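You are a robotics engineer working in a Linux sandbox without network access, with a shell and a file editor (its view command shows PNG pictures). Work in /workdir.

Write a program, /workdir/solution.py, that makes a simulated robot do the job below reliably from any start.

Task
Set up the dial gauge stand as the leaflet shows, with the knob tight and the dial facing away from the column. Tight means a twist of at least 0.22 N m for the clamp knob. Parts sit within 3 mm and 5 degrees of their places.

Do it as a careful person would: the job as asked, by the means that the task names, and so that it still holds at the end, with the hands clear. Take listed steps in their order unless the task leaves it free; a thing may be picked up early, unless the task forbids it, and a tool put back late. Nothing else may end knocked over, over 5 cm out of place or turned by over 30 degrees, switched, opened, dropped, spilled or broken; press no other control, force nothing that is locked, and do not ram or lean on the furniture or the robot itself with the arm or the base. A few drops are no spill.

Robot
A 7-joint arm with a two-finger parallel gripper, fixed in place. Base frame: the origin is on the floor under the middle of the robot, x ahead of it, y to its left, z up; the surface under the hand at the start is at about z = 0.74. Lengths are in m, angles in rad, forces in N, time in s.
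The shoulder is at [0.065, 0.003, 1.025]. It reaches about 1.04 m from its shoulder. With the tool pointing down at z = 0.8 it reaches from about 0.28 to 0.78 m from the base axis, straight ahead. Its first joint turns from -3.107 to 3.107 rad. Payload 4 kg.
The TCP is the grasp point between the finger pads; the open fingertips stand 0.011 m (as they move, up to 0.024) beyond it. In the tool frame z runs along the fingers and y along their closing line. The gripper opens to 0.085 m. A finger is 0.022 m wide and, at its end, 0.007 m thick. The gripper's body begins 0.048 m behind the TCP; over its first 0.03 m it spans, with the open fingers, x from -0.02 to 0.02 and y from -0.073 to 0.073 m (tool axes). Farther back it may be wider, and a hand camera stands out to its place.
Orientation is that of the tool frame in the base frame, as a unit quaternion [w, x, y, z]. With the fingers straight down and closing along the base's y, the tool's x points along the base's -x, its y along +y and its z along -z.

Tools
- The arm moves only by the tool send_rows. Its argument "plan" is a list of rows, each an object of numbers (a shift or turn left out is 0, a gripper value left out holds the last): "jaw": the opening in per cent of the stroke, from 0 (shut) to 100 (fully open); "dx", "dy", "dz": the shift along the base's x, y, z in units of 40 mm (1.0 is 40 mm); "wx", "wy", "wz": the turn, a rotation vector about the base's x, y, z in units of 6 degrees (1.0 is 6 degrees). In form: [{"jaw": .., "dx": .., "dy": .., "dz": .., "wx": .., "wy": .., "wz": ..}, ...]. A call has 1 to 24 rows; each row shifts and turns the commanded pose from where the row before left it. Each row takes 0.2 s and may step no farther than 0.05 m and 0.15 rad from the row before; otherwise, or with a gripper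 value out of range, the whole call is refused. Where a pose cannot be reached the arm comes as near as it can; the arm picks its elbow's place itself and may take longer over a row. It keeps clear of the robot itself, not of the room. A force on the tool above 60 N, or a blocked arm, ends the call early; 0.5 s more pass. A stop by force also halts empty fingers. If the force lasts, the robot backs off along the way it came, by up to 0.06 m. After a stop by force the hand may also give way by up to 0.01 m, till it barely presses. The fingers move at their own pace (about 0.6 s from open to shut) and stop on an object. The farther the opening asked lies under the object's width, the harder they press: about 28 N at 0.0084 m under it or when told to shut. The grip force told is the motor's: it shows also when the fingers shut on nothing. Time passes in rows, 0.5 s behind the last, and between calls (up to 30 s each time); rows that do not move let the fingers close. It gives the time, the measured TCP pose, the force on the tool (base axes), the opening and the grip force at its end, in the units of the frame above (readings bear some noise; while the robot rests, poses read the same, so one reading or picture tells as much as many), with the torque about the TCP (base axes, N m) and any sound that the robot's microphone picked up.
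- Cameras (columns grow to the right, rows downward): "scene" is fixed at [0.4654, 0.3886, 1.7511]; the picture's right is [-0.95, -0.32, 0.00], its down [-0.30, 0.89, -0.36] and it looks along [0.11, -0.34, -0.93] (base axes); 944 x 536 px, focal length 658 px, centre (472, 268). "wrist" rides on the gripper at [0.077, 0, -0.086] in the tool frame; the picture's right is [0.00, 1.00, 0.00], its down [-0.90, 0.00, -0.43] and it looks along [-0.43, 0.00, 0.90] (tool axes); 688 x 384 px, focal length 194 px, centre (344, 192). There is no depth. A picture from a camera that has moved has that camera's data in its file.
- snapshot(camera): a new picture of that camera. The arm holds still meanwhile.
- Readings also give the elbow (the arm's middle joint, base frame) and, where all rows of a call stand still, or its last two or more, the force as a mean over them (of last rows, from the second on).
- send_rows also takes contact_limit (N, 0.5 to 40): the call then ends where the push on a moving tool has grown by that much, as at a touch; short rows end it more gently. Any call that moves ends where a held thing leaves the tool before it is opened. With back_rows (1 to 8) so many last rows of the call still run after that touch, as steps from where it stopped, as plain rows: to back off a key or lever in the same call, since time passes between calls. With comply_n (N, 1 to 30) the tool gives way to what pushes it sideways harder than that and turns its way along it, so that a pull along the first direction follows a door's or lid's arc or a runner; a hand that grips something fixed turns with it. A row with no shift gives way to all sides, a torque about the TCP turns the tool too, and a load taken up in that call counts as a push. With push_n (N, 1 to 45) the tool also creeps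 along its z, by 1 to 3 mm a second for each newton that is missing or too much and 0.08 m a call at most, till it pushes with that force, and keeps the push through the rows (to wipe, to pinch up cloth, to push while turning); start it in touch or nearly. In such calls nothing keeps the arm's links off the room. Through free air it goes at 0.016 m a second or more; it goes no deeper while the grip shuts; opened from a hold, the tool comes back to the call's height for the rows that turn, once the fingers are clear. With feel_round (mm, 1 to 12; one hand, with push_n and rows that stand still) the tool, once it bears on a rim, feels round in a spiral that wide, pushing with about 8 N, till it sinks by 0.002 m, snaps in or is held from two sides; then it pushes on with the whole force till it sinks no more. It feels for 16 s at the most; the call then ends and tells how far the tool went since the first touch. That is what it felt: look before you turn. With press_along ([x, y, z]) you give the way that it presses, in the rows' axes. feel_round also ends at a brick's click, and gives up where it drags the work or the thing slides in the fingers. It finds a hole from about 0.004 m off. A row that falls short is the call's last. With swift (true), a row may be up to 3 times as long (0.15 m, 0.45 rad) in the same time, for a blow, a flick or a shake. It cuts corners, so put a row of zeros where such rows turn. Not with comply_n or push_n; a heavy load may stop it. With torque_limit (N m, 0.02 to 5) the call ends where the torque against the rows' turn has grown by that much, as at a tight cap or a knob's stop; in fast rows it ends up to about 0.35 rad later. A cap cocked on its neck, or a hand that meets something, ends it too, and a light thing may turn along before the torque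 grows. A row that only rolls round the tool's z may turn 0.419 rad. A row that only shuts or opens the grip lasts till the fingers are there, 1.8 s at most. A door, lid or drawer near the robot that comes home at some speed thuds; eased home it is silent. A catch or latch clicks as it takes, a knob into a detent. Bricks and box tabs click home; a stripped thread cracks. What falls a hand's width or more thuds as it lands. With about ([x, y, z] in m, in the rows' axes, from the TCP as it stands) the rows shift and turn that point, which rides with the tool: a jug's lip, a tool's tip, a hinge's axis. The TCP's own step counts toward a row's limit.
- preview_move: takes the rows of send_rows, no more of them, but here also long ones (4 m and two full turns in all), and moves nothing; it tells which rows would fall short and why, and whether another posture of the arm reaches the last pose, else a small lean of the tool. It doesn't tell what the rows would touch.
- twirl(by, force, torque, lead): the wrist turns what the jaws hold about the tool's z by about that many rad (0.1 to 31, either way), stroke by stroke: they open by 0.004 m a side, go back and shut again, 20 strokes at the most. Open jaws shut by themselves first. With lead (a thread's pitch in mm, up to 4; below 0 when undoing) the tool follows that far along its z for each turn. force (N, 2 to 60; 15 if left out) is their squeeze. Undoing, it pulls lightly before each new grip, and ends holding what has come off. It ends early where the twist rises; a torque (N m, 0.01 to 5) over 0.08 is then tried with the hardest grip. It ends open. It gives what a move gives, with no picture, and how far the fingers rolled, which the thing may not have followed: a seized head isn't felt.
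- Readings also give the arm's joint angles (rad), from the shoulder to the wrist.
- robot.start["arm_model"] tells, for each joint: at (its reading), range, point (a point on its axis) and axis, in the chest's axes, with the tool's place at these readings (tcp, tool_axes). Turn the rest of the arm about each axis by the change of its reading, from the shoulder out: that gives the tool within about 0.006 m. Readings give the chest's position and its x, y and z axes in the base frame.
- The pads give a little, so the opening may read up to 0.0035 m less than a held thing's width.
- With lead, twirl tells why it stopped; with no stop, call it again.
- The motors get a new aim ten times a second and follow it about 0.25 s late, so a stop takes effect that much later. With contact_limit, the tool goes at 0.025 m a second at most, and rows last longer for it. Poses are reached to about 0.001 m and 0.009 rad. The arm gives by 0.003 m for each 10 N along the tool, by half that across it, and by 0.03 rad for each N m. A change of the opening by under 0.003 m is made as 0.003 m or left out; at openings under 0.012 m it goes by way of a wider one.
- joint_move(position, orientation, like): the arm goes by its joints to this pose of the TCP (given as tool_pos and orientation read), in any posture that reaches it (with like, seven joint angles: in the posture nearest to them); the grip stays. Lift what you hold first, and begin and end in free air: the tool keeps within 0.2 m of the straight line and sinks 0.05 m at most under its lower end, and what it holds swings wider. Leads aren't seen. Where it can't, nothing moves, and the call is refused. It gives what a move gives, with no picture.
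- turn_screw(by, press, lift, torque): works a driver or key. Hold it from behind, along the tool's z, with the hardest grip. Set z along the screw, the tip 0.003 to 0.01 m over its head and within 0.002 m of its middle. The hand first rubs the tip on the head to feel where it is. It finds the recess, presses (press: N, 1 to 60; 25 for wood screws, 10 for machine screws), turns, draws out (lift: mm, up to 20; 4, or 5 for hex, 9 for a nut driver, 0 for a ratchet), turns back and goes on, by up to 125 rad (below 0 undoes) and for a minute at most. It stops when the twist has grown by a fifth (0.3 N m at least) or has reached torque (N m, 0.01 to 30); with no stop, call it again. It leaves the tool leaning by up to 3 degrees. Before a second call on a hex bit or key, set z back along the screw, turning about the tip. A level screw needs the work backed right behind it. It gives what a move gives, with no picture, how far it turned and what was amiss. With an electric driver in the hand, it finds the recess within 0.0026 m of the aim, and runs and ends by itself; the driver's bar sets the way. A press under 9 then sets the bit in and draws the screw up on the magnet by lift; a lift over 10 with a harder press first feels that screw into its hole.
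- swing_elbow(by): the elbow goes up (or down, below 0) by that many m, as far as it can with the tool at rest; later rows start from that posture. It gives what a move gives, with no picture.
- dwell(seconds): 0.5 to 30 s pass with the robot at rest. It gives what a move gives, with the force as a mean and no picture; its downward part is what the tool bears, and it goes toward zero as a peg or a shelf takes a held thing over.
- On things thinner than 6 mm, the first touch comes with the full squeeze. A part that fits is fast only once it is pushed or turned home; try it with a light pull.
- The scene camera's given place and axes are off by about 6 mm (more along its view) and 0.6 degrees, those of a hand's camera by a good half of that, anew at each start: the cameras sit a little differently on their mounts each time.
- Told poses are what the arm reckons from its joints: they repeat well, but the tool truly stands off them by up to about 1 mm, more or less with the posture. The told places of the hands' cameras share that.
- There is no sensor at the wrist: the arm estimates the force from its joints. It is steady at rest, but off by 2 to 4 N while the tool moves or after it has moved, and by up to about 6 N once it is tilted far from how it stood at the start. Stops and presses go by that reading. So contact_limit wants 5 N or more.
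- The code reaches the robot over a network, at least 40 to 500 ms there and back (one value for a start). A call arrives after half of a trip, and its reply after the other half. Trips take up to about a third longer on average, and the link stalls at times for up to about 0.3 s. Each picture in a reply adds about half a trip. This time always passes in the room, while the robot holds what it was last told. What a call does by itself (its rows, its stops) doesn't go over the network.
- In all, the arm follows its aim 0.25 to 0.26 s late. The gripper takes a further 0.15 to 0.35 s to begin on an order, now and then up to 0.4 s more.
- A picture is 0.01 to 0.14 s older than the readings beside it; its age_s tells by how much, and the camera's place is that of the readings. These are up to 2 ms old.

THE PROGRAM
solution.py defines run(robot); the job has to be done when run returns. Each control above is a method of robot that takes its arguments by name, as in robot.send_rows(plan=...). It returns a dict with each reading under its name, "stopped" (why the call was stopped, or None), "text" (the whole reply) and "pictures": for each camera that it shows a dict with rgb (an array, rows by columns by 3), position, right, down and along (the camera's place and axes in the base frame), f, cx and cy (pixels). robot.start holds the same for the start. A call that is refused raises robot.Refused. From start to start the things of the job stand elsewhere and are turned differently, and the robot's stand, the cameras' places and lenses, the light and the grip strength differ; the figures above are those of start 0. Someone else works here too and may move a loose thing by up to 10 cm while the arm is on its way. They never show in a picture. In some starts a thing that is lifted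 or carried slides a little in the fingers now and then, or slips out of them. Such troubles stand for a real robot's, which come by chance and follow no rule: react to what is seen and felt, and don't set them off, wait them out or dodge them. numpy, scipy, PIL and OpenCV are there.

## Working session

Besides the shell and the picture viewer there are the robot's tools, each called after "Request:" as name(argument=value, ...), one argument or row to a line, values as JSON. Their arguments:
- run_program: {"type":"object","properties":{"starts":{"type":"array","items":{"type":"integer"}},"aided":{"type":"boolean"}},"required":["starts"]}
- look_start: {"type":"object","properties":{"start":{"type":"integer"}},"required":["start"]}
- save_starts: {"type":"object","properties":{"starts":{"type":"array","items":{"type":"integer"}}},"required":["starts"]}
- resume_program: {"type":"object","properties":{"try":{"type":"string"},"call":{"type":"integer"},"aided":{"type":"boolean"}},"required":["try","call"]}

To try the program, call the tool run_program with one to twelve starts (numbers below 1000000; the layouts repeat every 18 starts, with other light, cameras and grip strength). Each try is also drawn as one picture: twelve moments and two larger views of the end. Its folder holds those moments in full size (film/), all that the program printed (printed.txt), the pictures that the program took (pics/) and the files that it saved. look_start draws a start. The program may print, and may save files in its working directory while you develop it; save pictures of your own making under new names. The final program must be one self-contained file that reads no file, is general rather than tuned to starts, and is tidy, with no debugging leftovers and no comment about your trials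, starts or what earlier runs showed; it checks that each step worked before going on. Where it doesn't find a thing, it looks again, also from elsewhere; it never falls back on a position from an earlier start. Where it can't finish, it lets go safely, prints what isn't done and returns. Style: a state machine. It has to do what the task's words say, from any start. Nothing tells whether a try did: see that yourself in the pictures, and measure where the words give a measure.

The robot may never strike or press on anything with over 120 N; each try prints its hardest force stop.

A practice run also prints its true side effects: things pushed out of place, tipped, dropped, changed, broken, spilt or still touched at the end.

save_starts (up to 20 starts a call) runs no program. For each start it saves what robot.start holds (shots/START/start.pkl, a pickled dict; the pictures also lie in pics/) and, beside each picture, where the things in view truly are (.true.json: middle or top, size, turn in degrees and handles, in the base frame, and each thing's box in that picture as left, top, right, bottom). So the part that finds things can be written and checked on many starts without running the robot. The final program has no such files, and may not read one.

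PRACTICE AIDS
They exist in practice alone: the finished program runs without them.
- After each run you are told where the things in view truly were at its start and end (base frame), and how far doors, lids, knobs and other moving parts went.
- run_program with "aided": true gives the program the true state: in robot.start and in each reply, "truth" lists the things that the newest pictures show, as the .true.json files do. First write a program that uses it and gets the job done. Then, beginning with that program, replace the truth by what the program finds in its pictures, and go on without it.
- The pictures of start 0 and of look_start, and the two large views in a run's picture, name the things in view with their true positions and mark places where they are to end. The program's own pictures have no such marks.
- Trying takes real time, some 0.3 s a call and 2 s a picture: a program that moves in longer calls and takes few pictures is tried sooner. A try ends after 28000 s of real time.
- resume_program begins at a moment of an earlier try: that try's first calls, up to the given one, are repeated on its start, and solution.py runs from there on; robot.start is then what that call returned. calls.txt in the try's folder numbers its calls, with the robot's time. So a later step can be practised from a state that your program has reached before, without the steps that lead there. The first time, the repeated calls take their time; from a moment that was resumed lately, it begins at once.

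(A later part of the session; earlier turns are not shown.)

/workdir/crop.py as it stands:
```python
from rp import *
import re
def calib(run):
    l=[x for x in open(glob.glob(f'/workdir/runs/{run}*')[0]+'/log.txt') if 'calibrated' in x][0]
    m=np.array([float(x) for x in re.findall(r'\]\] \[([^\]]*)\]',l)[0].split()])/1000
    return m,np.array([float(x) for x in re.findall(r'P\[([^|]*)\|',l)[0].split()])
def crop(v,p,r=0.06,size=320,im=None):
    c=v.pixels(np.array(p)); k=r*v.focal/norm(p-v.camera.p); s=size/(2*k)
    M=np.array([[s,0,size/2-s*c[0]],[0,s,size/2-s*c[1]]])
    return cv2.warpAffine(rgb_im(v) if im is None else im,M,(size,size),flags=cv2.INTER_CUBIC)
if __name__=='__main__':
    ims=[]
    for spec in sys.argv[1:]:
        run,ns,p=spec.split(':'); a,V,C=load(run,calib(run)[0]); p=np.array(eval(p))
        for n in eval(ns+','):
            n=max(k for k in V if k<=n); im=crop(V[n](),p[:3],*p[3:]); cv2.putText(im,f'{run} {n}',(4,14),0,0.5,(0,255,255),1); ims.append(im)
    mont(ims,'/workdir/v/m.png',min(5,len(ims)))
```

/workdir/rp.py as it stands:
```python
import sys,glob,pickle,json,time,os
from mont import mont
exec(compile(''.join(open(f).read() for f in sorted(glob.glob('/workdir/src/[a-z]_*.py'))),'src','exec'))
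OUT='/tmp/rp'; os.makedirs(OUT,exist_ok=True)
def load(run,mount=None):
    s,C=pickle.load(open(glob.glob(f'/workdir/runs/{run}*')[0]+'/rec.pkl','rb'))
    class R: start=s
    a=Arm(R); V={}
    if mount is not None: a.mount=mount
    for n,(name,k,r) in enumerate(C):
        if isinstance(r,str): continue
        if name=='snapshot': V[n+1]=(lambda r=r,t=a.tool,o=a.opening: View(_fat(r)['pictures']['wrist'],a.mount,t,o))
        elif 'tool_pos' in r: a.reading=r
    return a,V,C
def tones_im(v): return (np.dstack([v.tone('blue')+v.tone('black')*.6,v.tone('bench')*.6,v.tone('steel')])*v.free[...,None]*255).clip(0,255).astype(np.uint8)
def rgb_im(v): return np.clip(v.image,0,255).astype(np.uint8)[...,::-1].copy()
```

```bash
cd /workdir && sed -n 1290,1730p solution.py
```

```text
    def stands_for(self, point, sides):
        """Poses from which to look at the point: one for each side that has room, unhindered ones first."""
        poses, skin, solids = [], hand_skin(self.arm.opening), self.bench.solids(self.part)
        for yaw, lean in sides:
            axes = hand_axes(np.arctan2(point[1], point[0]) + yaw, lean)
            tools = [Pose(point - distance * axes[:, 2], axes) for distance in (0.1, 0.13, 0.17, 0.22)]
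            poses += [tool for tool in tools if self.bench.is_free(tool, skin)][:1]
        return sorted(poses, key=lambda tool: any(solid.hides(tool(CAMERA_ON_TOOL), point) for solid in solids))

    def on_seat(self, part, views):
        """How well the views show the part on or near its seat, and its pose there."""
        seat = self.goal() if part is GAUGE and self.offset else self.bench.seat(part)
        others, frame = self.bench.solids(part), Pose(seat(part.holds[0]))
        shifts, heights = span(0 if part.entry else 0.004, 0.001), np.arange(0, min(part.entry, 0.025) + 1e-6, 0.001)
        yaw = {GAUGE: 1.6, BRACKET: 0.1}.get(part, 0)
        views = closest_views(views, seat.p, 2)
        pose = best_match(views, part, seat, grid(shifts, shifts, heights, [0], [0], span(yaw, 0.04)), frame, others)
        pose, share = fit(views, part, pose, PLAY.get(part, [0, 0, 0.002, 0, 0, 0]), frame, others,
                          reaches=(4, 3, 2, 1.5, 1, 1) if part is GAUGE else (3, 2, 1.5, 1.5))
        if part.entry:                      # its guide centres it
            pose = pose.shifted((frame.p - pose(part.holds[0])) * FLAT)
        return share, pose

    def sighting(self, thing, views, centre, radius):
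        """The likeliest pose of the thing around centre, after its merit.

        The part whose turn it is may have fallen, so it is sought in every way and on every top.
        """
        if not views:
            return 0.0, None
        bench, fallen = self.bench, thing is self.part
        grounds = [(bench.solids(thing), bench.patch(centre, radius))]
        for host in (BASE, REST):
            if fallen and host in self.places and norm((self.places[host].p - centre)[:2]) < radius + 0.1:
                top, *others = host.placed(self.places[host])
                grounds.append((others + bench.solids(thing, host), top))
        ways = list(itertools.product(thing.restings if fallen else thing.restings[:1], grounds))
        if thing is BUSH:
            ways.append((Pose(), (bench.solids(BUSH, REST), bench.patch(centre, radius, BUSH_IN_REST, "white"))))
        sightings = [Pattern(thing, resting).search(views, *ground) for resting, ground in ways]
        if fallen:
            sightings.append(self.on_seat(thing, views))
        return best_of(sightings)

    def find(self, thing, views, centre, radius, least):
        """Look for the thing around centre and enter its place; tell whether it was found."""
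        merit, pose = self.sighting(thing, views, centre, radius)
        if merit > least:
            self.places[thing] = pose
        return merit > least

    def find_others(self, views, centre, radius):
        """Enter the places of the other things around centre that are new or have moved."""
        for thing in LOOSE:
            pose = self.places.get(thing)
            if thing is self.part or thing in self.bench.seated():
                continue
            if not pose:
                near_bush = thing is REST and BUSH in self.places
                self.find(thing, views, *((self.places[BUSH].p, 0.05) if near_bush else (centre, radius)), 0.25)
            elif norm((pose.p - centre)[:2]) < radius:
                seen, share = follow(views, thing, pose, self.bench.solids(thing))
                if share > 0.55:
                    self.places[thing] = seen
                else:
                    self.find(thing, views, centre, radius, 0.55)

    def follow_stand(self, view):
        """Keep up with the base, which stands loose, and with the bracket, which has some play on it."""
        bench, old = self.bench, self.places[BASE]
        others = bench.solids(self.part, *bench.seated())
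        others += self.part.placed(view.tool * self.held if self.held else self.places[self.part])
        new, share = fit([view], bench.stand(), old, [0.002, 0.002, 0, 0, 0, 0.02], blockers=others)
        if share < 0.3:
            raise Setback("the base is not where it was", State.SURVEY)
        step = np.r_[new.p - old.p, turn_vector(new.R @ old.R.T)]
        pushed = norm(step[:3]) > 0.002 and share > 0.5 and tilt(view.tool, -1) < 0.9
        bench.move_stand(old.nudged(step * (1 if pushed else 0.4), Pose(old.p)))
        if self.tight and self.part is BUSH:
            seat = bench.seat(BRACKET)
            self.places[BRACKET], _ = fit([view], BRACKET, seat, [0, 0.0003, 0, 0, 0, 0.01], seat,
                                          others + bench.solids(BRACKET, BUSH), reaches=(3, 2, 1.5))

    def follow_held(self, view):
        """Keep up with the held part, which may slide, tip or roll between the pads."""
        part, pose = self.part, view.tool * self.held
        hold = min(part.holds, key=lambda each: norm(self.held(each)))
        closing, axis = view.tool.R[:, 1], pose.R[:, 2]
        axes = np.array([np.cross(closing, axis), closing, axis]).T
        tip, roll = 0.2 * bool(part.period), 0.3 * (part is GAUGE)
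        aside = bool(part.period) or tilt(self.plan.pose) > 0.1     # a round part that was taken upright only sinks
        seen = pose
        for steps in (grid(span(0.009 * aside, 0.001), [0], span(0.009, 0.001), [0], span(tip, 0.05), [0]),
                      grid([0], [0], [0], [0], span(tip / 2, 0.02), span(roll, 0.015))):
            seen = best_match([view], self.outline, seen, steps, Pose(seen(hold), axes))
        frame = Pose(seen(hold), axes)
        seen, share = fit([view], self.outline, seen, [0.002 * aside, 0.0005, 0.002, 0, 0.15 * tip, 0.1 * roll], frame,
                          reaches=(3, 2, 1.5, 1.5))
        if part is GAUGE and pose.local(view.camera.p)[2] > 0:      # its print tells more than its outline
            match, read = best_of([match_dial(*self.taken, view, each, frame) for each in (pose, seen)])
            if match > 0.6:
                self.held = view.tool.inverse() * read
                return
        unmoved = agreement(view, self.outline, pose)
        slide = norm(seen(part.skin) - pose(part.skin)).max()
        if slide > 0.0015 and share > max(0.45, unmoved + (0.03 if roll else 0.1)):
            self.held = view.tool.inverse() * seen
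        elif unmoved < 0.3:
            raise Setback("it has shifted in the fingers")

    # -- the states

    def survey(self):
        """Look over the whole bench and find the base, from other bearings and farther out if need be."""
        bench = self.bench
        self.arm.grip(WIDE_OPEN)
        for aside, radius in ((0, 0.35), (0.25, 0.6), (-0.25, 0.6)):
            views = self.look_around(np.add(NEAR_LOOKS, [0, aside, 0]))
            merit, base = Pattern(bench.stand(), Pose()).search(views, [], bench.patch(WORK_AREA[0], radius))
            if merit > 0.2:
                self.views = views
                bench.move_stand(base)
                self.locate_leaflet()
                self.views += self.look_around(FAR_LOOKS)
                return State.CALIBRATE
        raise Setback("the base is not in sight", State.SURVEY)

    def locate_leaflet(self):
        leaflet = find_leaflet(self.views, self.bench.level, self.places[BASE].p)
        if leaflet:
            self.places[LEAFLET] = leaflet

    def calibrate(self):
        """Learn how the camera sits on its mount from the base, seen from several sides; find the parts."""
        bench, stand = self.bench, self.bench.stand()
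        middle = self.places[BASE]((stand.skin[:, 2].max() - 0.04) * Z)
        axes = [hand_axes(*way) for way in ((1.5, 0.5), (1.5, 0), (0, 0), (0, 0.5), (-1.5, 0), (-1.5, 0.5))]
        self.views += self.look_from(Pose(middle - 0.09 * each[:, 2], each) for each in axes)
        fits = []
        for quarter in range(4):            # the base is nearly square, so each turn of it gets a fit of its own
            self.arm.mount[:] = 0
            base, _ = fit(self.views, stand, self.places[BASE] * Pose(R=turn(quarter * np.pi / 2 * Z)),
                          [0.01, 0.01, 0.01, 0, 0, 0.05], reaches=(20, 16, 12, 10, 8, 6, 4, 3),
                          mount_spread=[0.004] * 3 + [0.008] * 3)
            base, share = fit(self.views, stand, base, [0.003, 0.003, 0.003, 0, 0, 0.02],
                              mount_spread=[0.002] * 3 + [0.006] * 3)
            fits.append((share, base, self.arm.mount.copy()))
        share, base, mount = best_of(fits)
        self.arm.mount[:] = mount if share > 0.5 else 0
        if share <= 0.5:
            raise Setback("the base does not look as it should", State.SURVEY)
        bench.move_stand(base)
        bench.level = base.p[2]
        self.locate_leaflet()
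        missing = self.part and not self.find(self.part, self.views, *WORK_AREA, 0.25)
        self.find_others(self.views, *WORK_AREA)
        return State.SEARCH if missing else State.CHOOSE

    def left_to_do(self):
        return [part for part in PARTS if part not in self.bench.seated() or (part is KNOB and not self.tight)]

    def choose(self):
        """Take the next part in the leaflet's order."""
        if not self.left_to_do():
            return State.FINISH
        if self.fall is not None and CYLINDER in self.bench.seated():
            if min(norm((each - self.places[CYLINDER].p)[:2]) for each in (self.fall, self.spot)) < 0.12:
                return State.VERIFY
        self.part, self.fall = self.left_to_do()[0], None
        return State.APPROACH if self.part in self.places else State.SEARCH

    def search(self):
        """Look for the part all over the bench, and list the spots that deserve a closer look."""
        self.bench.lose(self.part)
        self.arm.grip(WIDE_OPEN)
        self.views = self.look_around(NEAR_LOOKS + FAR_LOOKS) or self.views
        merit, pose = self.sighting(self.part, self.views, *WORK_AREA)
        self.spots = [pose(self.part.middle)] if merit > 0.25 else []
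        self.spots += [self.places[thing](point) for thing, point in NOOKS if thing in self.places]
        self.spot = self.spots.pop(0)
        return State.INSPECT

    def inspect(self):
        """Look closely at the spot where the part may be, from more sides as long as doubt remains."""
        bench, part = self.bench, self.part
        self.arm.grip(WIDE_OPEN)
        stands, views = self.stands_for(self.spot, SIDES), []
        for count, least in ((2, 0.6), (4, 0.55), (6, 0.35))[2 * self.doubtful:]:
            views += self.look_from(stands[len(views):count])
            merit, pose = self.sighting(part, views, self.spot, 0.17)
            if merit < (0.75 if self.doubtful else 0.55) and len(views) > 3:
                other, askew = search_askew(views, part, bench.solids(part), bench.level, self.spot, 0.15)
                if other > merit:
                    merit, pose = other, pose if pose and part.lies_alike(pose, askew) else askew
            if merit > least:
                last, self.spot = self.spot, pose(part.middle)
                if norm((self.spot - last)[:2]) > (0.1 if merit > 0.7 else 0.05):
                    return State.INSPECT
                if shows_other_side(closest_views(views, self.spot, 1)[0], part, pose):
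                    pose = pose * part.restings[-1]
                self.places[part], self.spots = pose, []
                self.find_others(views, self.spot, 0.12)
                return State.CHOOSE
        if not self.spots:
            return State.SEARCH
        self.spot = self.spots.pop(0)
        return State.INSPECT

    def verify(self):
        """After a fall near the stand, go and see whether the cylinder, which nothing holds, is still in place."""
        self.part, self.fall = CYLINDER, None
        self.spot = self.places[CYLINDER](CYLINDER.middle)
        if not any(self.travel(pose) for pose in self.stands_for(self.spot, FRONTS)):
            raise Setback("there is no clear way to it")
        return State.CHECK

    def approach(self):
        """Plan the grip, go before it and make sure that the part still lies there."""
        bench, part, pose = self.bench, self.part, self.places[self.part]
        self.spot = pose(part.middle)
        fitting = bench.plan_fitting(part, pose)
        self.plan = fitting or bench.plan_parking(part, pose, bench.free_spot(part, pose, self.views))
        if not self.plan:
            return State.PUSH
        self.offset = fitting and bench.seat(part).inverse() * fitting.goal
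        pose = self.places[part] = self.plan.pose
        self.arm.grip(self.plan.grip.width + GAP)
        if not self.travel(bench.hover(part, pose, self.plan.grip)):
            raise Setback("there is no clear way to it")
        view = self.arm.look()
        seen, share = follow([view], part, pose, bench.solids(part))
        moved = norm(seen(part.skin) - pose(part.skin)).max()
        if part is GAUGE and not bench.in_guide(part, seen):        # its round body looks the same at any turn
            share = min(share, agreement(view, STEM, seen, bench.solids(part) + part.placed(seen)[:2]))
        if share < 0.42:                    # unless a long second look has just borne it out
            self.doubtful = not self.doubtful
            return State.INSPECT if self.doubtful else State.GRASP
        self.doubtful = False
        if shows_other_side(view, part, seen):
            self.places[part] = seen * part.restings[-1]
            return State.APPROACH
        self.places[part] = seen
        return State.GRASP if moved < 0.005 else State.APPROACH

    def push(self):
        """Push a part that the fingers cannot take where it lies out into the open."""
        arm, push = self.arm, self.bench.plan_push(self.part, self.places[self.part])
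        if not push:
            raise Setback("there is no way to take it")
        tool, stroke = push
        arm.grip(0)
        if not self.travel(tool):
            raise Setback("there is no clear way to it")
        arm.shift(stroke, step=0.003, contact_limit=10)
        self.spot = self.spot + (arm.aim.p - tool.p)
        arm.move(tool, step=0.008)
        self.look_around(NEAR_LOOKS[1:2])
        return State.INSPECT

    def grasp(self):
        """Take the part, see how it sits in the fingers and lift it."""
        arm, part, pose = self.arm, self.part, self.places[self.part]
        hover = self.bench.hover(part, pose, self.plan.grip)
        arm.move(hover)
        if not arm.move(pose * self.plan.grip, step=0.003, contact_limit=8):
            arm.move(hover, step=0.008)
            raise Setback("the fingers met something")
        arm.grip(0)
        self.held = self.plan.grip.inverse()
        self.check_hold()
        view, others, guided = arm.look(), self.bench.solids(part), self.bench.in_guide(part, pose)
        pose, share = fit([view], part, pose, [0.002, 0.002, 0, 0, 0, 0 if guided else 0.05 * part.shows_yaw(pose)],
                          blockers=others)
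        self.places[part], self.held = pose, arm.tool.inverse() * pose
        self.taken, self.outline = (view, pose), Outline(view, part, pose, others) if share > 0.4 else part
        if self.offset and guided:
            if part.period:
                arm.move(arm.aim.turned(turn_vector(self.goal().R @ pose.R.T) * Z, pose(part.holds[0])), step=0.002)
            return State.SEAT
        arm.shift(self.bench.way_off(part, pose, 0.025), step=0.008)
        self.check_hold()
        return State.CARRY

    def carry(self):
        """Bring the part near its goal."""
        off = self.bench.way_off(self.part, self.goal(), self.part.entry + 0.016 if self.offset else 0.02)
        if not self.travel(self.arm.eased(self.goal().shifted(off) * self.held.inverse())):
            raise Setback("there is no clear way with it")
        self.check_hold()
        return State.ALIGN if self.offset else State.PARK

    def park(self):
        """Set the part down."""
        self.arm.shift(-0.028 * Z, step=0.0012, contact_limit=6)
        self.places[self.part] = self.goal()
        return State.RELEASE

    def align(self):
        """Bring the part straight above its seat."""
        arm, part = self.arm, self.part
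        for _ in range(3):
            view = arm.look()
            self.follow_held(view)
            self.follow_stand(view)
            now, goal = arm.aim * self.held, self.goal()
            spin = turn_vector(goal.R @ now.R.T) if part.period else np.cross(now.R[:, 2], Z)
            above = (part.entry + 0.007) * Z if part.entry else 0.004 * Z - ARM_GIVE * X
            tool = arm.aim.turned(spin, now.p).shifted(goal.p + above - now.p)
            far = norm((tool.p - arm.aim.p)[:2]) > 0.002
            arm.move(tool, step=0.003, contact_limit=8)
            self.check_hold()
            if not far:
                break
        return State.SEAT

    def seat(self):
        """Lower the part till it is home: lightly, then firmly, then feeling round for its guide."""
        arm, part = self.arm, self.part
        home = self.goal().p[2] + (part.entry - 0.0005) * (part is KNOB)

        def left():
            return (arm.tool * self.held).p[2] - home

        def lower(to, **options):
            arm.move(arm.tool.shifted((to - left()) * Z), **options)

        beyond = 0.004 if self.offset.p[2] < 0.001 else 0
        arm.shift(-(left() + beyond) * Z, step=0.0012, contact_limit=7)
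        for feel in (0, 3, 6):
            self.check_hold()
            if left() < (0.005 if feel or not part.entry else 0.002):
                break
            if part is GAUGE and (feel or left() > part.entry - 0.005):
                break                       # a push from the side would turn it in the fingers
            if feel and part.entry:
                arm.do("send_rows", plan=[{"dz": 0}] * 6, push_n=12, feel_round=feel, press_along=[0, 0, -1])
                arm.aim = arm.tool
            lower(-1.5 * beyond, step=0.001, contact_limit=16)
        self.check_hold()
        if left() > 0.006:
            raise Setback("it does not go home")
        self.places[part] = self.goal()
        return State.TIGHTEN if part is KNOB else State.RELEASE

    def tighten(self):
        """Screw the knob down till it resists the twist twice running, the second time at once."""
        arm, resisted = self.arm, False
        for _ in range(9):
            tool = self.bench.twirl_pose()
            if not self.holds_part() or norm(tool.R[:, 2] - arm.tool.R[:, 2]) > 0.025:
                arm.grip(self.plan.grip.width + GAP)
                arm.move(tool, step=0.003, contact_limit=8)
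            arm.do("twirl", by=9, force=20, torque=TWIST, lead=THREAD_PITCH)
            arm.aim, self.held = arm.tool, arm.tool.inverse() * self.goal()
            resists = "torque asked for" in (arm.reading["stopped"] or "")
            self.tight = resisted and resists and arm.reading["fingers rolled"] < 1.5
            if self.tight or (arm.reading["stopped"] and not resists):
                break
            resisted = resists
        return State.RELEASE

    def release(self):
        """Let go and draw the fingers back."""
        arm, part = self.arm, self.part
        arm.grip(self.plan.grip.width + GAP)
        pose, grip, self.held = arm.tool * self.held, Grip(self.held.inverse(), self.plan.grip.width), None
        self.spot = pose(part.middle)
        arm.move(self.bench.hover(part, pose, grip), step=0.008)
        resume, self.resume = self.resume, None
        if resume or not self.offset:
            return resume or State.INSPECT
        return State.FINISH if part is GAUGE else State.CHECK

    def check(self):
        """See whether the part sits in its place."""
        part, view = self.part, self.arm.look()
        self.follow_stand(view)
        share, pose = self.on_seat(part, [view])
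        self.places[part] = pose
        if share < (0.45 if part in self.bench.seated() else 0.7):
            return State.INSPECT
        if part.entry and part in self.bench.seated():
            self.places[part] = self.bench.seat(part)
        return State.CHOOSE

    def recover(self):
        """After a setback: put a held part back where it came from, or remember where it fell."""
        arm, part = self.arm, self.part
        print(f"Setback with the {(part or BASE).name}: {self.setback}.")
        arm.aim = arm.tool
        if self.held and self.holds_part():
            if self.bench.in_guide(part, self.plan.pose):
                return State.RELEASE
            low = (arm.tool * self.held).p[2] - self.bench.seat(part).p[2]
            arm.shift(np.clip(part.entry + 0.016 - low, 0.005, 0.09) * Z, step=0.004, contact_limit=15)
            self.offset, self.resume = None, State.SURVEY
            self.plan = self.plan._replace(goal=self.plan.pose)
            return State.CARRY
        if self.held:
            self.fall = self.spot = np.r_[(arm.tool * self.held)(part.middle)[:2], self.bench.level + 0.045]
            self.bench.lose(part)
            self.held = self.resume = None
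            arm.grip(self.plan.grip.width + GAP)
            arm.shift(-0.02 * arm.tool.R[:, 2], step=0.008)
        return self.setback.resume if self.spot is not None and part else State.SURVEY

    def finish(self):
        """Draw the hand clear and see from there, at a slant, whether the gauge is home and faces the right way."""
        self.spot = self.places[GAUGE](GAUGE.middle)
        if not any(self.travel(pose) for pose in self.stands_for(self.spot + 0.02 * Z, FRONTS)):
            raise Setback("there is no clear way back")
        view = self.arm.look()
        share, pose = self.on_seat(GAUGE, [view])
        self.places[GAUGE] = pose * GAUGE.restings[-1] if shows_other_side(view, GAUGE, pose) else pose
        if share < 0.35 or self.left_to_do():
            return State.INSPECT if share < 0.35 else State.CHOOSE
        print("The stand is set up.")
        return State.END

    def give_up(self):
        """Say what is not done, set down what is held and draw the hand clear."""
        arm = self.arm
        print(f"Not done: {', '.join(part.name for part in self.left_to_do()) or 'the last look'}."
              f" Last trouble: {self.setback or 'it was not found in place'}.")
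        arm.aim = arm.tool
        if self.held and self.holds_part():
            arm.shift((self.bench.level - (arm.tool * self.held)(self.part.skin)[:, 2].min() - 0.005) * Z,
                      step=0.002, contact_limit=6)
            arm.grip(self.plan.grip.width + GAP)
            arm.shift(-0.04 * arm.tool.R[:, 2], step=0.008)
        self.held = None
        self.look_around(NEAR_LOOKS[1:2])
        return State.END


def run(robot):
    Job(robot).run()
```

```bash
cd /workdir && cp solution.py solution_final_v9.py && md5sum solution.py
```

```text
92bd8d15237800f63097ba4f5bd64139  solution.py
```

Request:
run_program(
  starts=[96,97,98,99,100,101,102,103,104,105,106,107],
  aided=false,
)

```text
start 96: the program ran to its end; ended at 743 s after 277 calls; force stops 0; side effects: none; picture: runs/041_start96/film.png
truly, at the start (base frame, m): grooved anvil middle [0.537, 0.144, 0.747], turned 96.0 degrees; setting cylinder middle [0.744, 0.304, 0.75], turned -155.0 degrees; height sleeve middle [0.508, 0.063, 0.766], turned 90.0 degrees; gauge bracket middle [0.723, 0.502, 0.751], turned -39.0 degrees; flanged bush middle [0.695, -0.108, 0.796], turned -117.0 degrees; dial gauge middle [0.782, 0.007, 0.75], turned -38.0 degrees; clamp knob middle [0.557, 0.253, 0.751], turned -47.0 degrees; granite stand base middle [0.685, 0.14, 0.8], turned -90.0 degrees
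truly, at the end (base frame, m): grooved anvil middle [0.653, 0.14, 0.787], turned 80.0 degrees; setting cylinder middle [0.652, 0.141, 0.804], turned 158.0 degrees; height sleeve middle [0.713, 0.14, 0.806], turned 76.0 degrees; gauge bracket middle [0.694, 0.14, 0.843], turned -90.0 degrees; flanged bush middle [0.653, 0.14, 0.848], turned -105.0 degrees; dial gauge middle [0.653, 0.14, 0.873], turned -90.0 degrees; clamp knob middle [0.713, 0.14, 0.865], turned 165.0 degrees; granite stand base middle [0.685, 0.14, 0.8], turned -90.0 degrees; gauge stand leaflet middle [0.945, 0.151, 0.873], turned -90.0 degrees; gauge rest middle [0.682, -0.135, 0.767], turned -117.0 degrees
Setback with the setting cylinder: it is not in the fingers.
Setback with the clamp knob: it is not in the fingers.
Setback with the flanged bush: it is not in the fingers.
The stand is set up.

start 97: the program ran to its end; ended at 774 s after 292 calls; force stops 0; side effects: none; picture: runs/041_start97/film.png
truly, at the start (base frame, m): grooved anvil middle [0.635, 0.307, 0.747], turned 44.0 degrees; setting cylinder middle [0.515, 0.44, 0.75], turned 16.0 degrees; height sleeve middle [0.711, 0.306, 0.766], turned 33.0 degrees; gauge bracket middle [0.759, 0.502, 0.751], turned 136.0 degrees; flanged bush middle [0.762, -0.038, 0.796], turned -85.0 degrees; dial gauge middle [0.611, -0.054, 0.75], turned -119.0 degrees; clamp knob middle [0.716, -0.157, 0.751], turned -165.0 degrees
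truly, at the end (base frame, m): grooved anvil middle [0.653, 0.14, 0.787], turned 12.0 degrees; setting cylinder middle [0.654, 0.14, 0.804], turned -28.0 degrees; height sleeve middle [0.713, 0.14, 0.806], turned 8.0 degrees; gauge bracket middle [0.694, 0.14, 0.843], turned -90.0 degrees; flanged bush middle [0.653, 0.14, 0.848], turned -84.0 degrees; dial gauge middle [0.653, 0.14, 0.873], turned -90.0 degrees; clamp knob middle [0.713, 0.14, 0.865], turned 89.0 degrees; granite stand base middle [0.685, 0.14, 0.8], turned -90.0 degrees; gauge rest middle [0.765, -0.068, 0.767], turned -85.0 degrees; gauge stand leaflet middle [0.936, 0.134, 0.873], turned -98.0 degrees
Setback with the grooved anvil: it is not in the fingers.
Setback with the gauge bracket: it is not in the fingers.
The stand is set up.

start 98: the program ran to its end; ended at 606 s after 226 calls; force stops 0; side effects: none; picture: runs/041_start98/film.png
truly, at the start (base frame, m): grooved anvil middle [0.692, 0.215, 0.747], turned 15.0 degrees; setting cylinder middle [0.818, 0.067, 0.75], turned -164.0 degrees; height sleeve middle [0.545, 0.126, 0.766], turned 113.0 degrees; gauge bracket middle [0.444, 0.267, 0.751], turned -73.0 degrees; flanged bush middle [0.626, -0.156, 0.796], turned -105.0 degrees; dial gauge middle [0.746, -0.146, 0.75], turned 10.0 degrees; clamp knob middle [0.554, -0.074, 0.751], turned 91.0 degrees; granite stand base middle [0.685, 0.04, 0.8], turned -90.0 degrees; gauge rest middle [0.618, -0.185, 0.767], turned -105.0 degrees
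truly, at the end (base frame, m): grooved anvil middle [0.653, 0.04, 0.787], turned -3.0 degrees; setting cylinder middle [0.653, 0.04, 0.804], turned 179.0 degrees; height sleeve middle [0.713, 0.04, 0.806], turned 98.0 degrees; gauge bracket middle [0.694, 0.04, 0.843], turned -90.0 degrees; flanged bush middle [0.653, 0.04, 0.848], turned -91.0 degrees; dial gauge middle [0.653, 0.04, 0.873], turned -90.0 degrees; clamp knob middle [0.713, 0.04, 0.865], turned -8.0 degrees; granite stand base middle [0.685, 0.04, 0.8], turned -90.0 degrees; gauge rest middle [0.618, -0.185, 0.767], turned -105.0 degrees; gauge stand leaflet middle [0.961, 0.054, 0.873], turned -89.0 degrees
The stand is set up.

start 99: the program ran to its end; ended at 598 s after 205 calls; force stops 0; side effects: none; picture: runs/041_start99/film.png
truly, at the start (base frame, m): grooved anvil middle [0.652, 0.226, 0.747], turned 113.0 degrees; setting cylinder middle [0.609, 0.299, 0.75], turned -87.0 degrees; height sleeve middle [0.529, 0.298, 0.766], turned -89.0 degrees; gauge bracket middle [0.496, 0.129, 0.751], turned 97.0 degrees; flanged bush middle [0.789, -0.142, 0.796], turned -120.0 degrees; dial gauge middle [0.562, -0.234, 0.75], turned -42.0 degrees; clamp knob middle [0.467, 0.0, 0.751], turned -143.0 degrees
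truly, at the end (base frame, m): grooved anvil middle [0.653, 0.04, 0.787], turned 101.0 degrees; setting cylinder middle [0.654, 0.04, 0.804], turned -121.0 degrees; height sleeve middle [0.713, 0.04, 0.806], turned -119.0 degrees; gauge bracket middle [0.694, 0.04, 0.843], turned -89.0 degrees; flanged bush middle [0.653, 0.04, 0.848], turned -104.0 degrees; dial gauge middle [0.653, 0.04, 0.873], turned -90.0 degrees; clamp knob middle [0.713, 0.04, 0.865], turned 95.0 degrees; granite stand base middle [0.685, 0.04, 0.8], turned -90.0 degrees; gauge rest middle [0.775, -0.168, 0.767], turned -120.0 degrees; gauge stand leaflet middle [0.95, -0.089, 0.873], turned -89.0 degrees
The stand is set up.

start 100: the program ran to its end; ended at 573 s after 205 calls; force stops 0; side effects: none; picture: runs/041_start100/film.png
truly, at the start (base frame, m): grooved anvil middle [0.524, -0.059, 0.747], turned -137.0 degrees; setting cylinder middle [0.806, 0.226, 0.75], turned 53.0 degrees; height sleeve middle [0.531, 0.068, 0.766], turned 44.0 degrees; gauge bracket middle [0.644, 0.272, 0.751], turned -41.0 degrees; flanged bush middle [0.749, -0.204, 0.796], turned -83.0 degrees; dial gauge middle [0.556, -0.202, 0.75], turned 124.0 degrees; clamp knob middle [0.657, -0.265, 0.751], turned -86.0 degrees
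truly, at the end (base frame, m): grooved anvil middle [0.653, -0.01, 0.787], turned -140.0 degrees; setting cylinder middle [0.653, -0.01, 0.804], turned 38.0 degrees; height sleeve middle [0.713, -0.01, 0.806], turned 31.0 degrees; gauge bracket middle [0.694, -0.01, 0.843], turned -90.0 degrees; flanged bush middle [0.653, -0.01, 0.848], turned -73.0 degrees; dial gauge middle [0.653, -0.01, 0.873], turned -89.0 degrees; clamp knob middle [0.713, -0.01, 0.865], turned -179.0 degrees; granite stand base middle [0.685, -0.01, 0.8], turned -90.0 degrees; gauge stand leaflet middle [0.923, -0.04, 0.873], turned -98.0 degrees; gauge rest middle [0.753, -0.234, 0.767], turned -83.0 degrees
The stand is set up.

start 101: the program ran to its end; ended at 617 s after 230 calls; force stops 0; side effects: none; picture: runs/041_start101/film.png
truly, at the start (base frame, m): grooved anvil middle [0.505, -0.031, 0.747], turned 54.0 degrees; setting cylinder middle [0.492, 0.227, 0.75], turned -21.0 degrees; height sleeve middle [0.564, 0.206, 0.766], turned 45.0 degrees; gauge bracket middle [0.833, 0.284, 0.751], turned 151.0 degrees; flanged bush middle [0.607, -0.183, 0.796], turned -89.0 degrees; dial gauge middle [0.742, -0.101, 0.75], turned 116.0 degrees; clamp knob middle [0.413, -0.074, 0.751], turned 0.0 degrees; granite stand base middle [0.685, 0.04, 0.8], turned -90.0 degrees; gauge rest middle [0.607, -0.213, 0.767], turned -89.0 degrees
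truly, at the end (base frame, m): grooved anvil middle [0.653, 0.04, 0.787], turned 55.0 degrees; setting cylinder middle [0.653, 0.039, 0.804], turned -51.0 degrees; height sleeve middle [0.713, 0.04, 0.806], turned 30.0 degrees; gauge bracket middle [0.694, 0.04, 0.843], turned -90.0 degrees; flanged bush middle [0.653, 0.041, 0.848], turned -75.0 degrees; dial gauge middle [0.653, 0.041, 0.873], turned -90.0 degrees; clamp knob middle [0.713, 0.04, 0.865], turned -100.0 degrees; granite stand base middle [0.685, 0.04, 0.8], turned -90.0 degrees; gauge rest middle [0.607, -0.213, 0.767], turned -89.0 degrees; gauge stand leaflet middle [0.929, -0.075, 0.873], turned -91.0 degrees
The stand is set up.

start 102: the program ran to its end; ended at 685 s after 224 calls; force stops 0; side effects: none; picture: runs/041_start102/film.png
truly, at the start (base frame, m): grooved anvil middle [0.487, 0.177, 0.747], turned 150.0 degrees; setting cylinder middle [0.57, 0.113, 0.75], turned -111.0 degrees; height sleeve middle [0.776, -0.122, 0.766], turned 5.0 degrees; gauge bracket middle [0.663, 0.186, 0.751], turned -94.0 degrees; flanged bush middle [0.683, -0.109, 0.796], turned -115.0 degrees; dial gauge middle [0.754, -0.302, 0.75], turned -72.0 degrees; clamp knob middle [0.551, -0.095, 0.751], turned 125.0 degrees
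truly, at the end (base frame, m): grooved anvil middle [0.653, 0.04, 0.787], turned 120.0 degrees; setting cylinder middle [0.654, 0.04, 0.804], turned -125.0 degrees; height sleeve middle [0.713, 0.04, 0.806], turned 20.0 degrees; gauge bracket middle [0.694, 0.04, 0.843], turned -90.0 degrees; flanged bush middle [0.653, 0.04, 0.848], turned -102.0 degrees; dial gauge middle [0.653, 0.04, 0.873], turned -90.0 degrees; clamp knob middle [0.713, 0.04, 0.865], turned 19.0 degrees; granite stand base middle [0.685, 0.04, 0.8], turned -90.0 degrees; gauge rest middle [0.67, -0.137, 0.767], turned -115.0 degrees; gauge stand leaflet middle [0.934, 0.092, 0.873], turned -94.0 degrees
The stand is set up.

start 103: the program ran to its end; ended at 538 s after 200 calls; force stops 0; side effects: none; picture: runs/041_start103/film.png
truly, at the start (base frame, m): grooved anvil middle [0.582, 0.154, 0.747], turned 73.0 degrees; setting cylinder middle [0.695, 0.112, 0.75], turned 37.0 degrees; height sleeve middle [0.48, -0.043, 0.766], turned 167.0 degrees; gauge bracket middle [0.691, 0.261, 0.751], turned -71.0 degrees; flanged bush middle [0.727, -0.205, 0.796], turned -89.0 degrees; dial gauge middle [0.541, -0.21, 0.75], turned 126.0 degrees; clamp knob middle [0.546, 0.003, 0.751], turned 81.0 degrees; granite stand base middle [0.685, -0.01, 0.8], turned -90.0 degrees; gauge rest middle [0.728, -0.235, 0.767], turned -89.0 degrees
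truly, at the end (base frame, m): grooved anvil middle [0.653, -0.01, 0.787], turned 57.0 degrees; setting cylinder middle [0.653, -0.011, 0.804], turned 22.0 degrees; height sleeve middle [0.713, -0.01, 0.806], turned 167.0 degrees; gauge bracket middle [0.694, -0.01, 0.843], turned -90.0 degrees; flanged bush middle [0.653, -0.009, 0.848], turned -76.0 degrees; dial gauge middle [0.653, -0.009, 0.873], turned -90.0 degrees; clamp knob middle [0.713, -0.01, 0.865], turned -69.0 degrees; granite stand base middle [0.685, -0.01, 0.8], turned -90.0 degrees; gauge stand leaflet middle [0.931, 0.035, 0.873], turned -91.0 degrees; gauge rest middle [0.728, -0.235, 0.767], turned -89.0 degrees
The stand is set up.

start 104: the program ran to its end; ended at 808 s after 308 calls; force stops 0; side effects: none; picture: runs/041_start104/film.png
truly, at the start (base frame, m): grooved anvil middle [0.489, 0.42, 0.747], turned 164.0 degrees; setting cylinder middle [0.694, 0.481, 0.75], turned -96.0 degrees; height sleeve middle [0.663, 0.313, 0.766], turned -43.0 degrees; gauge bracket middle [0.785, 0.457, 0.751], turned 131.0 degrees; flanged bush middle [0.667, -0.106, 0.796], turned -76.0 degrees; dial gauge middle [0.568, 0.105, 0.75], turned 127.0 degrees; clamp knob middle [0.693, -0.048, 0.751], turned -179.0 degrees; gauge rest middle [0.674, -0.135, 0.767], turned -76.0 degrees; granite stand base middle [0.685, 0.14, 0.8], turned -90.0 degrees
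truly, at the end (base frame, m): grooved anvil middle [0.653, 0.14, 0.787], turned 119.0 degrees; setting cylinder middle [0.652, 0.14, 0.804], turned -155.0 degrees; height sleeve middle [0.713, 0.14, 0.806], turned 149.0 degrees; gauge bracket middle [0.694, 0.14, 0.843], turned -90.0 degrees; flanged bush middle [0.653, 0.141, 0.848], turned -74.0 degrees; dial gauge middle [0.653, 0.141, 0.873], turned -90.0 degrees; clamp knob middle [0.713, 0.14, 0.865], turned 39.0 degrees; granite stand base middle [0.685, 0.14, 0.8], turned -90.0 degrees; gauge stand leaflet middle [0.924, 0.102, 0.873], turned -79.0 degrees; gauge rest middle [0.674, -0.135, 0.767], turned -76.0 degrees
Setback with the height sleeve: it is not in the fingers.
Setback with the dial gauge: it is not in the fingers.
The stand is set up.

start 105: the program ran to its end; ended at 589 s after 210 calls; force stops 0; side effects: none; picture: runs/041_start105/film.png
truly, at the start (base frame, m): grooved anvil middle [0.775, 0.134, 0.747], turned 13.0 degrees; setting cylinder middle [0.655, -0.03, 0.75], turned 121.0 degrees; height sleeve middle [0.595, -0.015, 0.766], turned 166.0 degrees; gauge bracket middle [0.61, 0.173, 0.751], turned -157.0 degrees; flanged bush middle [0.756, -0.393, 0.796], turned -121.0 degrees; dial gauge middle [0.582, -0.343, 0.75], turned 139.0 degrees; clamp knob middle [0.438, -0.119, 0.751], turned 124.0 degrees
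truly, at the end (base frame, m): grooved anvil middle [0.653, -0.16, 0.787], turned -2.0 degrees; setting cylinder middle [0.653, -0.16, 0.804], turned 121.0 degrees; height sleeve middle [0.713, -0.16, 0.806], turned 166.0 degrees; gauge bracket middle [0.694, -0.16, 0.843], turned -90.0 degrees; flanged bush middle [0.653, -0.16, 0.848], turned -91.0 degrees; dial gauge middle [0.653, -0.16, 0.873], turned -90.0 degrees; clamp knob middle [0.713, -0.16, 0.865], turned -100.0 degrees; granite stand base middle [0.685, -0.16, 0.8], turned -90.0 degrees; gauge stand leaflet middle [0.924, -0.173, 0.873], turned -87.0 degrees; gauge rest middle [0.741, -0.419, 0.767], turned -121.0 degrees
The stand is set up.

start 106: the program ran to its end; ended at 764 s after 273 calls; force stops 0; side effects: none; picture: runs/041_start106/film.png
truly, at the start (base frame, m): grooved anvil middle [0.783, 0.366, 0.747], turned -126.0 degrees; setting cylinder middle [0.582, 0.291, 0.75], turned -19.0 degrees; height sleeve middle [0.681, 0.241, 0.766], turned 86.0 degrees; gauge bracket middle [0.564, 0.15, 0.751], turned -124.0 degrees; flanged bush middle [0.74, -0.059, 0.796], turned -117.0 degrees; dial gauge middle [0.655, -0.263, 0.75], turned -54.0 degrees; clamp knob middle [0.616, 0.04, 0.751], turned 114.0 degrees; granite stand base middle [0.735, 0.09, 0.8], turned -90.0 degrees; gauge rest middle [0.726, -0.085, 0.767], turned -117.0 degrees
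truly, at the end (base frame, m): grooved anvil middle [0.703, 0.09, 0.787], turned 175.0 degrees; setting cylinder middle [0.704, 0.091, 0.804], turned -57.0 degrees; height sleeve middle [0.763, 0.09, 0.806], turned 72.0 degrees; gauge bracket middle [0.744, 0.09, 0.843], turned -90.0 degrees; flanged bush middle [0.703, 0.09, 0.848], turned -105.0 degrees; dial gauge middle [0.703, 0.09, 0.873], turned -90.0 degrees; clamp knob middle [0.763, 0.09, 0.865], turned -16.0 degrees; granite stand base middle [0.735, 0.09, 0.8], turned -90.0 degrees; gauge rest middle [0.726, -0.086, 0.767], turned -117.0 degrees; gauge stand leaflet middle [0.974, 0.182, 0.873], turned -93.0 degrees
Setback with the setting cylinder: it is not in the fingers.
Setback with the setting cylinder: it is not in the fingers.
Setback with the setting cylinder: it is not in the fingers.
Setback with the gauge bracket: it is not in the fingers.
The stand is set up.

start 107: the program ran to its end; ended at 713 s after 254 calls; force stops 0; side effects: none; picture: runs/041_start107/film.png
truly, at the start (base frame, m): grooved anvil middle [0.658, 0.28, 0.747], turned 104.0 degrees; setting cylinder middle [0.467, 0.386, 0.75], turned -129.0 degrees; height sleeve middle [0.541, 0.26, 0.766], turned -59.0 degrees; gauge bracket middle [0.779, 0.442, 0.751], turned -19.0 degrees; flanged bush middle [0.733, -0.084, 0.796], turned -77.0 degrees; dial gauge middle [0.599, 0.002, 0.75], turned 19.0 degrees; clamp knob middle [0.684, -0.017, 0.751], turned -106.0 degrees
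truly, at the end (base frame, m): grooved anvil middle [0.653, 0.14, 0.787], turned 78.0 degrees; setting cylinder middle [0.654, 0.141, 0.804], turned -174.0 degrees; height sleeve middle [0.713, 0.141, 0.806], turned -89.0 degrees; gauge bracket middle [0.694, 0.141, 0.843], turned -90.0 degrees; flanged bush middle [0.653, 0.141, 0.848], turned -75.0 degrees; dial gauge middle [0.653, 0.141, 0.873], turned -90.0 degrees; clamp knob middle [0.713, 0.14, 0.865], turned 138.0 degrees; granite stand base middle [0.685, 0.14, 0.8], turned -90.0 degrees; gauge stand leaflet middle [0.934, 0.086, 0.873], turned -99.0 degrees; gauge rest middle [0.74, -0.114, 0.767], turned -77.0 degrees
Setback with the clamp knob: it is not in the fingers.
The stand is set up.
```

View /workdir/runs/041_start106/film.png

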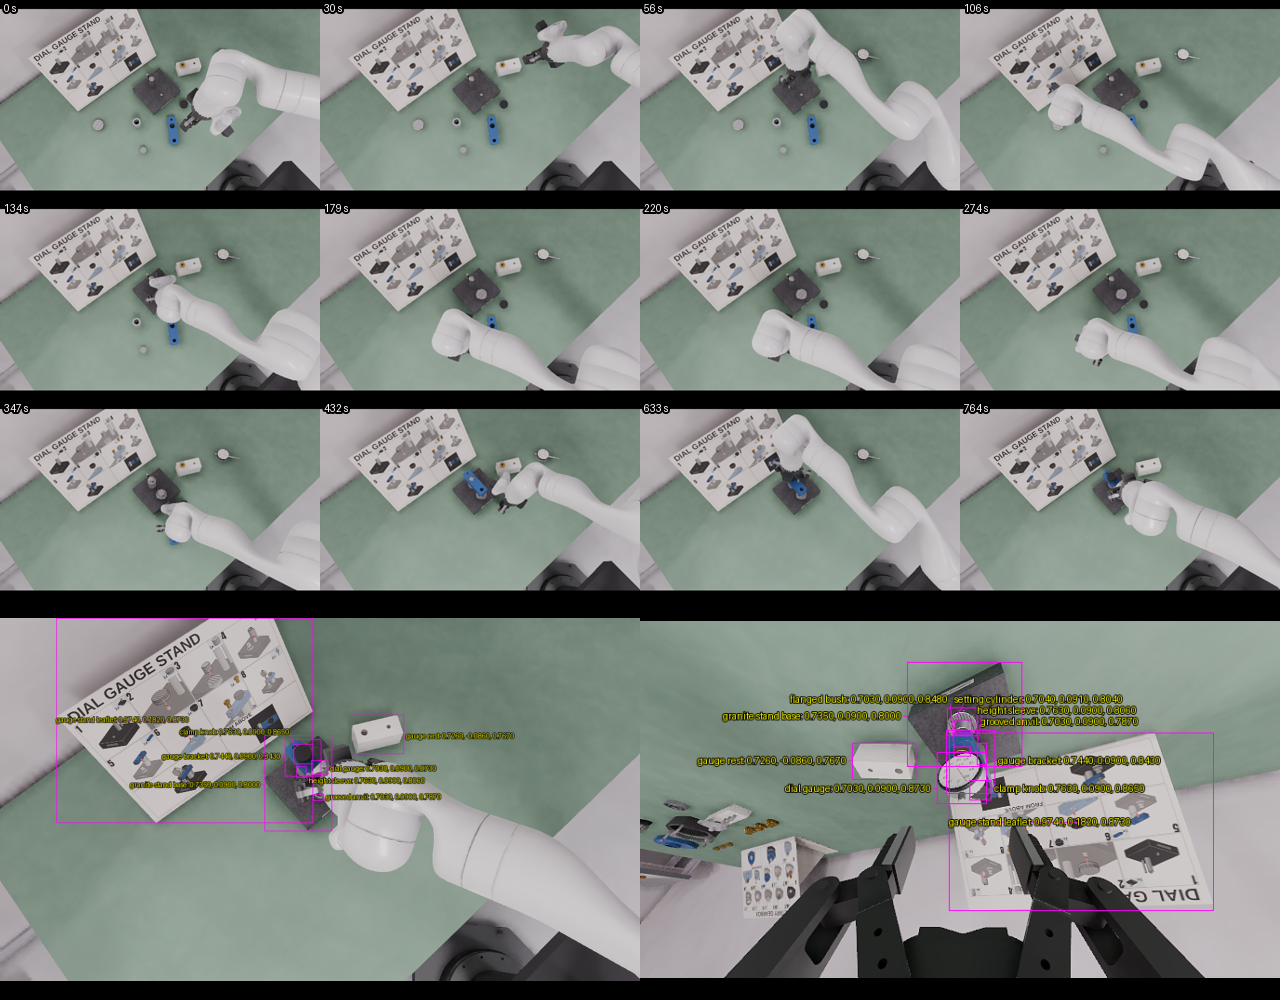

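```bash
cd /workdir; ls runs/041_start106; for s in 96 97 98 99 100 101 102 103 104 105 106 107; do echo "== $s"; grep -n -i twirl runs/041_start$s/calls.txt | cut -c1-260; done
```

```text
calls.txt
film
film.png
pics
printed.txt
solution.py
== 96
173:173 369.8 s twirl
176:176 417.6 s twirl
179:179 465.6 s twirl
182:182 517.8 s twirl
185:185 534.4 s twirl
== 97
228:228 516.8 s twirl
231:231 564.5 s twirl
234:234 612.4 s twirl
237:237 655.9 s twirl
240:240 669.4 s twirl
== 98
160:160 346.0 s twirl
163:163 393.5 s twirl
166:166 440.4 s twirl
169:169 483.5 s twirl
172:172 497.4 s twirl
== 99
142:142 338.4 s twirl
145:145 387.7 s twirl
148:148 436.1 s twirl
151:151 479.3 s twirl
154:154 493.5 s twirl
== 100
139:139 312.6 s twirl
142:142 361.6 s twirl
145:145 410.2 s twirl
148:148 454.1 s twirl
151:151 468.7 s twirl
== 101
164:164 352.3 s twirl
167:167 400.4 s twirl
170:170 448.7 s twirl
173:173 500.1 s twirl
176:176 514.1 s twirl
== 102
135:135 331.0 s twirl
138:138 379.7 s twirl
141:141 429.1 s twirl
144:144 472.8 s twirl
147:147 487.8 s twirl
== 103
135:135 293.1 s twirl
138:138 341.3 s twirl
141:141 388.6 s twirl
144:144 431.4 s twirl
147:147 445.1 s twirl
== 104
214:214 466.7 s twirl
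217:217 514.6 s twirl
220:220 562.6 s twirl
223:223 605.3 s twirl
226:226 619.1 s twirl
== 105
143:143 319.2 s twirl
146:146 367.4 s twirl
149:149 416.2 s twirl
152:152 459.1 s twirl
155:155 473.2 s twirl
== 106
207:207 490.8 s twirl
210:210 540.4 s twirl
213:213 588.8 s twirl
216:216 632.6 s twirl
219:219 647.4 s twirl
== 107
187:187 440.4 s twirl
190:190 489.2 s twirl
193:193 538.1 s twirl
196:196 581.3 s twirl
199:199 595.1 s twirl
```

```bash
cd /workdir && sed -n 50,135p runs/041_start106/calls.txt | cut -c1-200
```

```text
50 126.3 s joint_move
51 128.0 s send_rows
52 128.3 s snapshot
53 130.1 s send_rows
54 134.4 s send_rows
55 135.7 s send_rows
56 137.2 s send_rows
57 137.5 s snapshot
58 139.5 s send_rows
59 140.9 s send_rows
60 143.4 s joint_move
61 146.7 s joint_move
62 150.2 s send_rows
63 150.4 s snapshot
64 151.6 s send_rows
65 154.1 s send_rows
66 155.5 s send_rows
67 155.8 s snapshot
68 157.5 s send_rows
69 159.1 s send_rows
70 160.4 s send_rows
71 162.2 s send_rows
72 163.4 s send_rows
73 168.5 s joint_move
74 168.8 s snapshot
75 178.7 s joint_move
76 178.9 s snapshot
77 182.4 s send_rows
78 188.1 s joint_move
79 190.8 s send_rows
80 191.1 s snapshot
81 192.2 s send_rows
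82 194.8 s send_rows
83 196.3 s send_rows
84 196.6 s snapshot
85 198.3 s send_rows
86 199.7 s send_rows
87 201.1 s send_rows
88 202.8 s send_rows
89 204.1 s send_rows
90 209.2 s joint_move
91 209.4 s snapshot
92 219.5 s joint_move
93 219.8 s snapshot
94 223.2 s send_rows
95 228.9 s joint_move
96 231.6 s send_rows
97 231.9 s snapshot
98 233.0 s send_rows
99 235.6 s send_rows
100 237.1 s send_rows
101 237.4 s snapshot
102 239.2 s send_rows
103 240.8 s send_rows
104 242.1 s send_rows
105 243.7 s send_rows
106 244.9 s send_rows
107 250.0 s joint_move
108 250.3 s snapshot
109 260.2 s joint_move
110 260.4 s snapshot
111 264.5 s send_rows
112 270.2 s joint_move
113 273.0 s send_rows
114 273.2 s snapshot
115 274.4 s send_rows
116 276.9 s send_rows
117 278.5 s send_rows
118 278.8 s snapshot
119 280.5 s send_rows
120 282.4 s send_rows
121 284.2 s joint_move
122 285.9 s send_rows
123 286.1 s snapshot
124 288.1 s send_rows
125 290.7 s send_rows
126 292.1 s send_rows
127 293.8 s send_rows
128 294.0 s snapshot
129 295.8 s send_rows
130 297.2 s send_rows
131 299.1 s joint_move
132 300.7 s send_rows
133 300.9 s snapshot
134 302.1 s send_rows
135 305.7 s send_rows
```

```bash
cd /workdir && ls runs/041_start106/pics | sed -n 1,200p | tr '\n' ' ' | cut -c1-1500; echo; python crop.py "041_start106:67,84,101,118:0.582,0.291,0.75,0.05"
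```

```text
000_scene.json 000_scene.png 000_wrist.json 000_wrist.png 006_wrist.json 006_wrist.png 010_wrist.json 010_wrist.png 014_wrist.json 014_wrist.png 017_wrist.json 017_wrist.png 021_wrist.json 021_wrist.png 024_wrist.json 024_wrist.png 026_wrist.json 026_wrist.png 030_wrist.json 030_wrist.png 033_wrist.json 033_wrist.png 036_wrist.json 036_wrist.png 040_wrist.json 040_wrist.png 044_wrist.json 044_wrist.png 046_wrist.json 046_wrist.png 054_wrist.json 054_wrist.png 059_wrist.json 059_wrist.png 067_wrist.json 067_wrist.png 073_wrist.json 073_wrist.png 080_wrist.json 080_wrist.png 085_wrist.json 085_wrist.png 093_wrist.json 093_wrist.png 096_wrist.json 096_wrist.png 101_wrist.json 101_wrist.png 105_wrist.json 105_wrist.png 113_wrist.json 113_wrist.png 116_wrist.json 116_wrist.png 121_wrist.json 121_wrist.png 125_wrist.json 125_wrist.png 133_wrist.json 133_wrist.png 136_wrist.json 136_wrist.png 140_wrist.json 140_wrist.png 145_wrist.json 145_wrist.png 150_wrist.json 150_wrist.png 156_wrist.json 156_wrist.png 161_wrist.json 161_wrist.png 166_wrist.json 166_wrist.png 171_wrist.json 171_wrist.png 179_wrist.json 179_wrist.png 185_wrist.json 185_wrist.png 189_wrist.json 189_wrist.png 198_wrist.json 198_wrist.png 200_wrist.json 200_wrist.png 205_wrist.json 205_wrist.png 209_wrist.json 209_wrist.png 215_wrist.json 215_wrist.png 222_wrist.json 222_wrist.png 227_wrist.json 227_wrist.png 232_wrist.json 232_wrist.png 237_wrist.json 237_wrist.png 261_wrist.json 261_wrist.png 266_wrist.json 266_wr
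Traceback (most recent call last):
  File "/workdir/crop.py", line 14, in <module>
    run,ns,p=spec.split(':'); a,V,C=load(run,calib(run)[0]); p=np.array(eval(p))
                                             ~~~~~^^^^^
  File "/workdir/crop.py", line 4, in calib
    l=[x for x in open(glob.glob(f'/workdir/runs/{run}*')[0]+'/log.txt') if 'calibrated' in x][0]
                  ~~~~^^^^^^^^^^^^^^^^^^^^^^^^^^^^^^^^^^^^^^^^^^^^^^^^^^
FileNotFoundError: [Errno 2] No such file or directory: '/workdir/runs/041_start106/log.txt'
```

```bash
cd /workdir && python - <<'E'
import cv2, numpy as np, json
ims=[]
for n in ('085','105','125','145'):
    im=cv2.imread(f'runs/041_start106/pics/{n}_wrist.png')
    j=json.load(open(f'runs/041_start106/pics/{n}_wrist.json'))
    print(n, {k:j[k] for k in j if k in('position','along')})
    c=cv2.resize(im[150:330,254:434],None,fx=2,fy=2,interpolation=cv2.INTER_CUBIC)
    cv2.putText(c,n,(5,20),0,0.6,(0,255,255),2); ims.append(c)
cv2.imwrite('v/m.png',np.hstack(ims))
E
```

```text
085 {'position': [0.6486, 0.3284, 0.8536], 'along': [-0.3713, -0.214, -0.9036]}
105 {'position': [0.6478, 0.328, 0.8536], 'along': [-0.3724, -0.2171, -0.9024]}
125 {'position': [0.6479, 0.3271, 0.8541], 'along': [-0.3722, -0.2143, -0.9031]}
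145 {'position': [0.6475, 0.3259, 0.854], 'along': [-0.3713, -0.2163, -0.903]}
```

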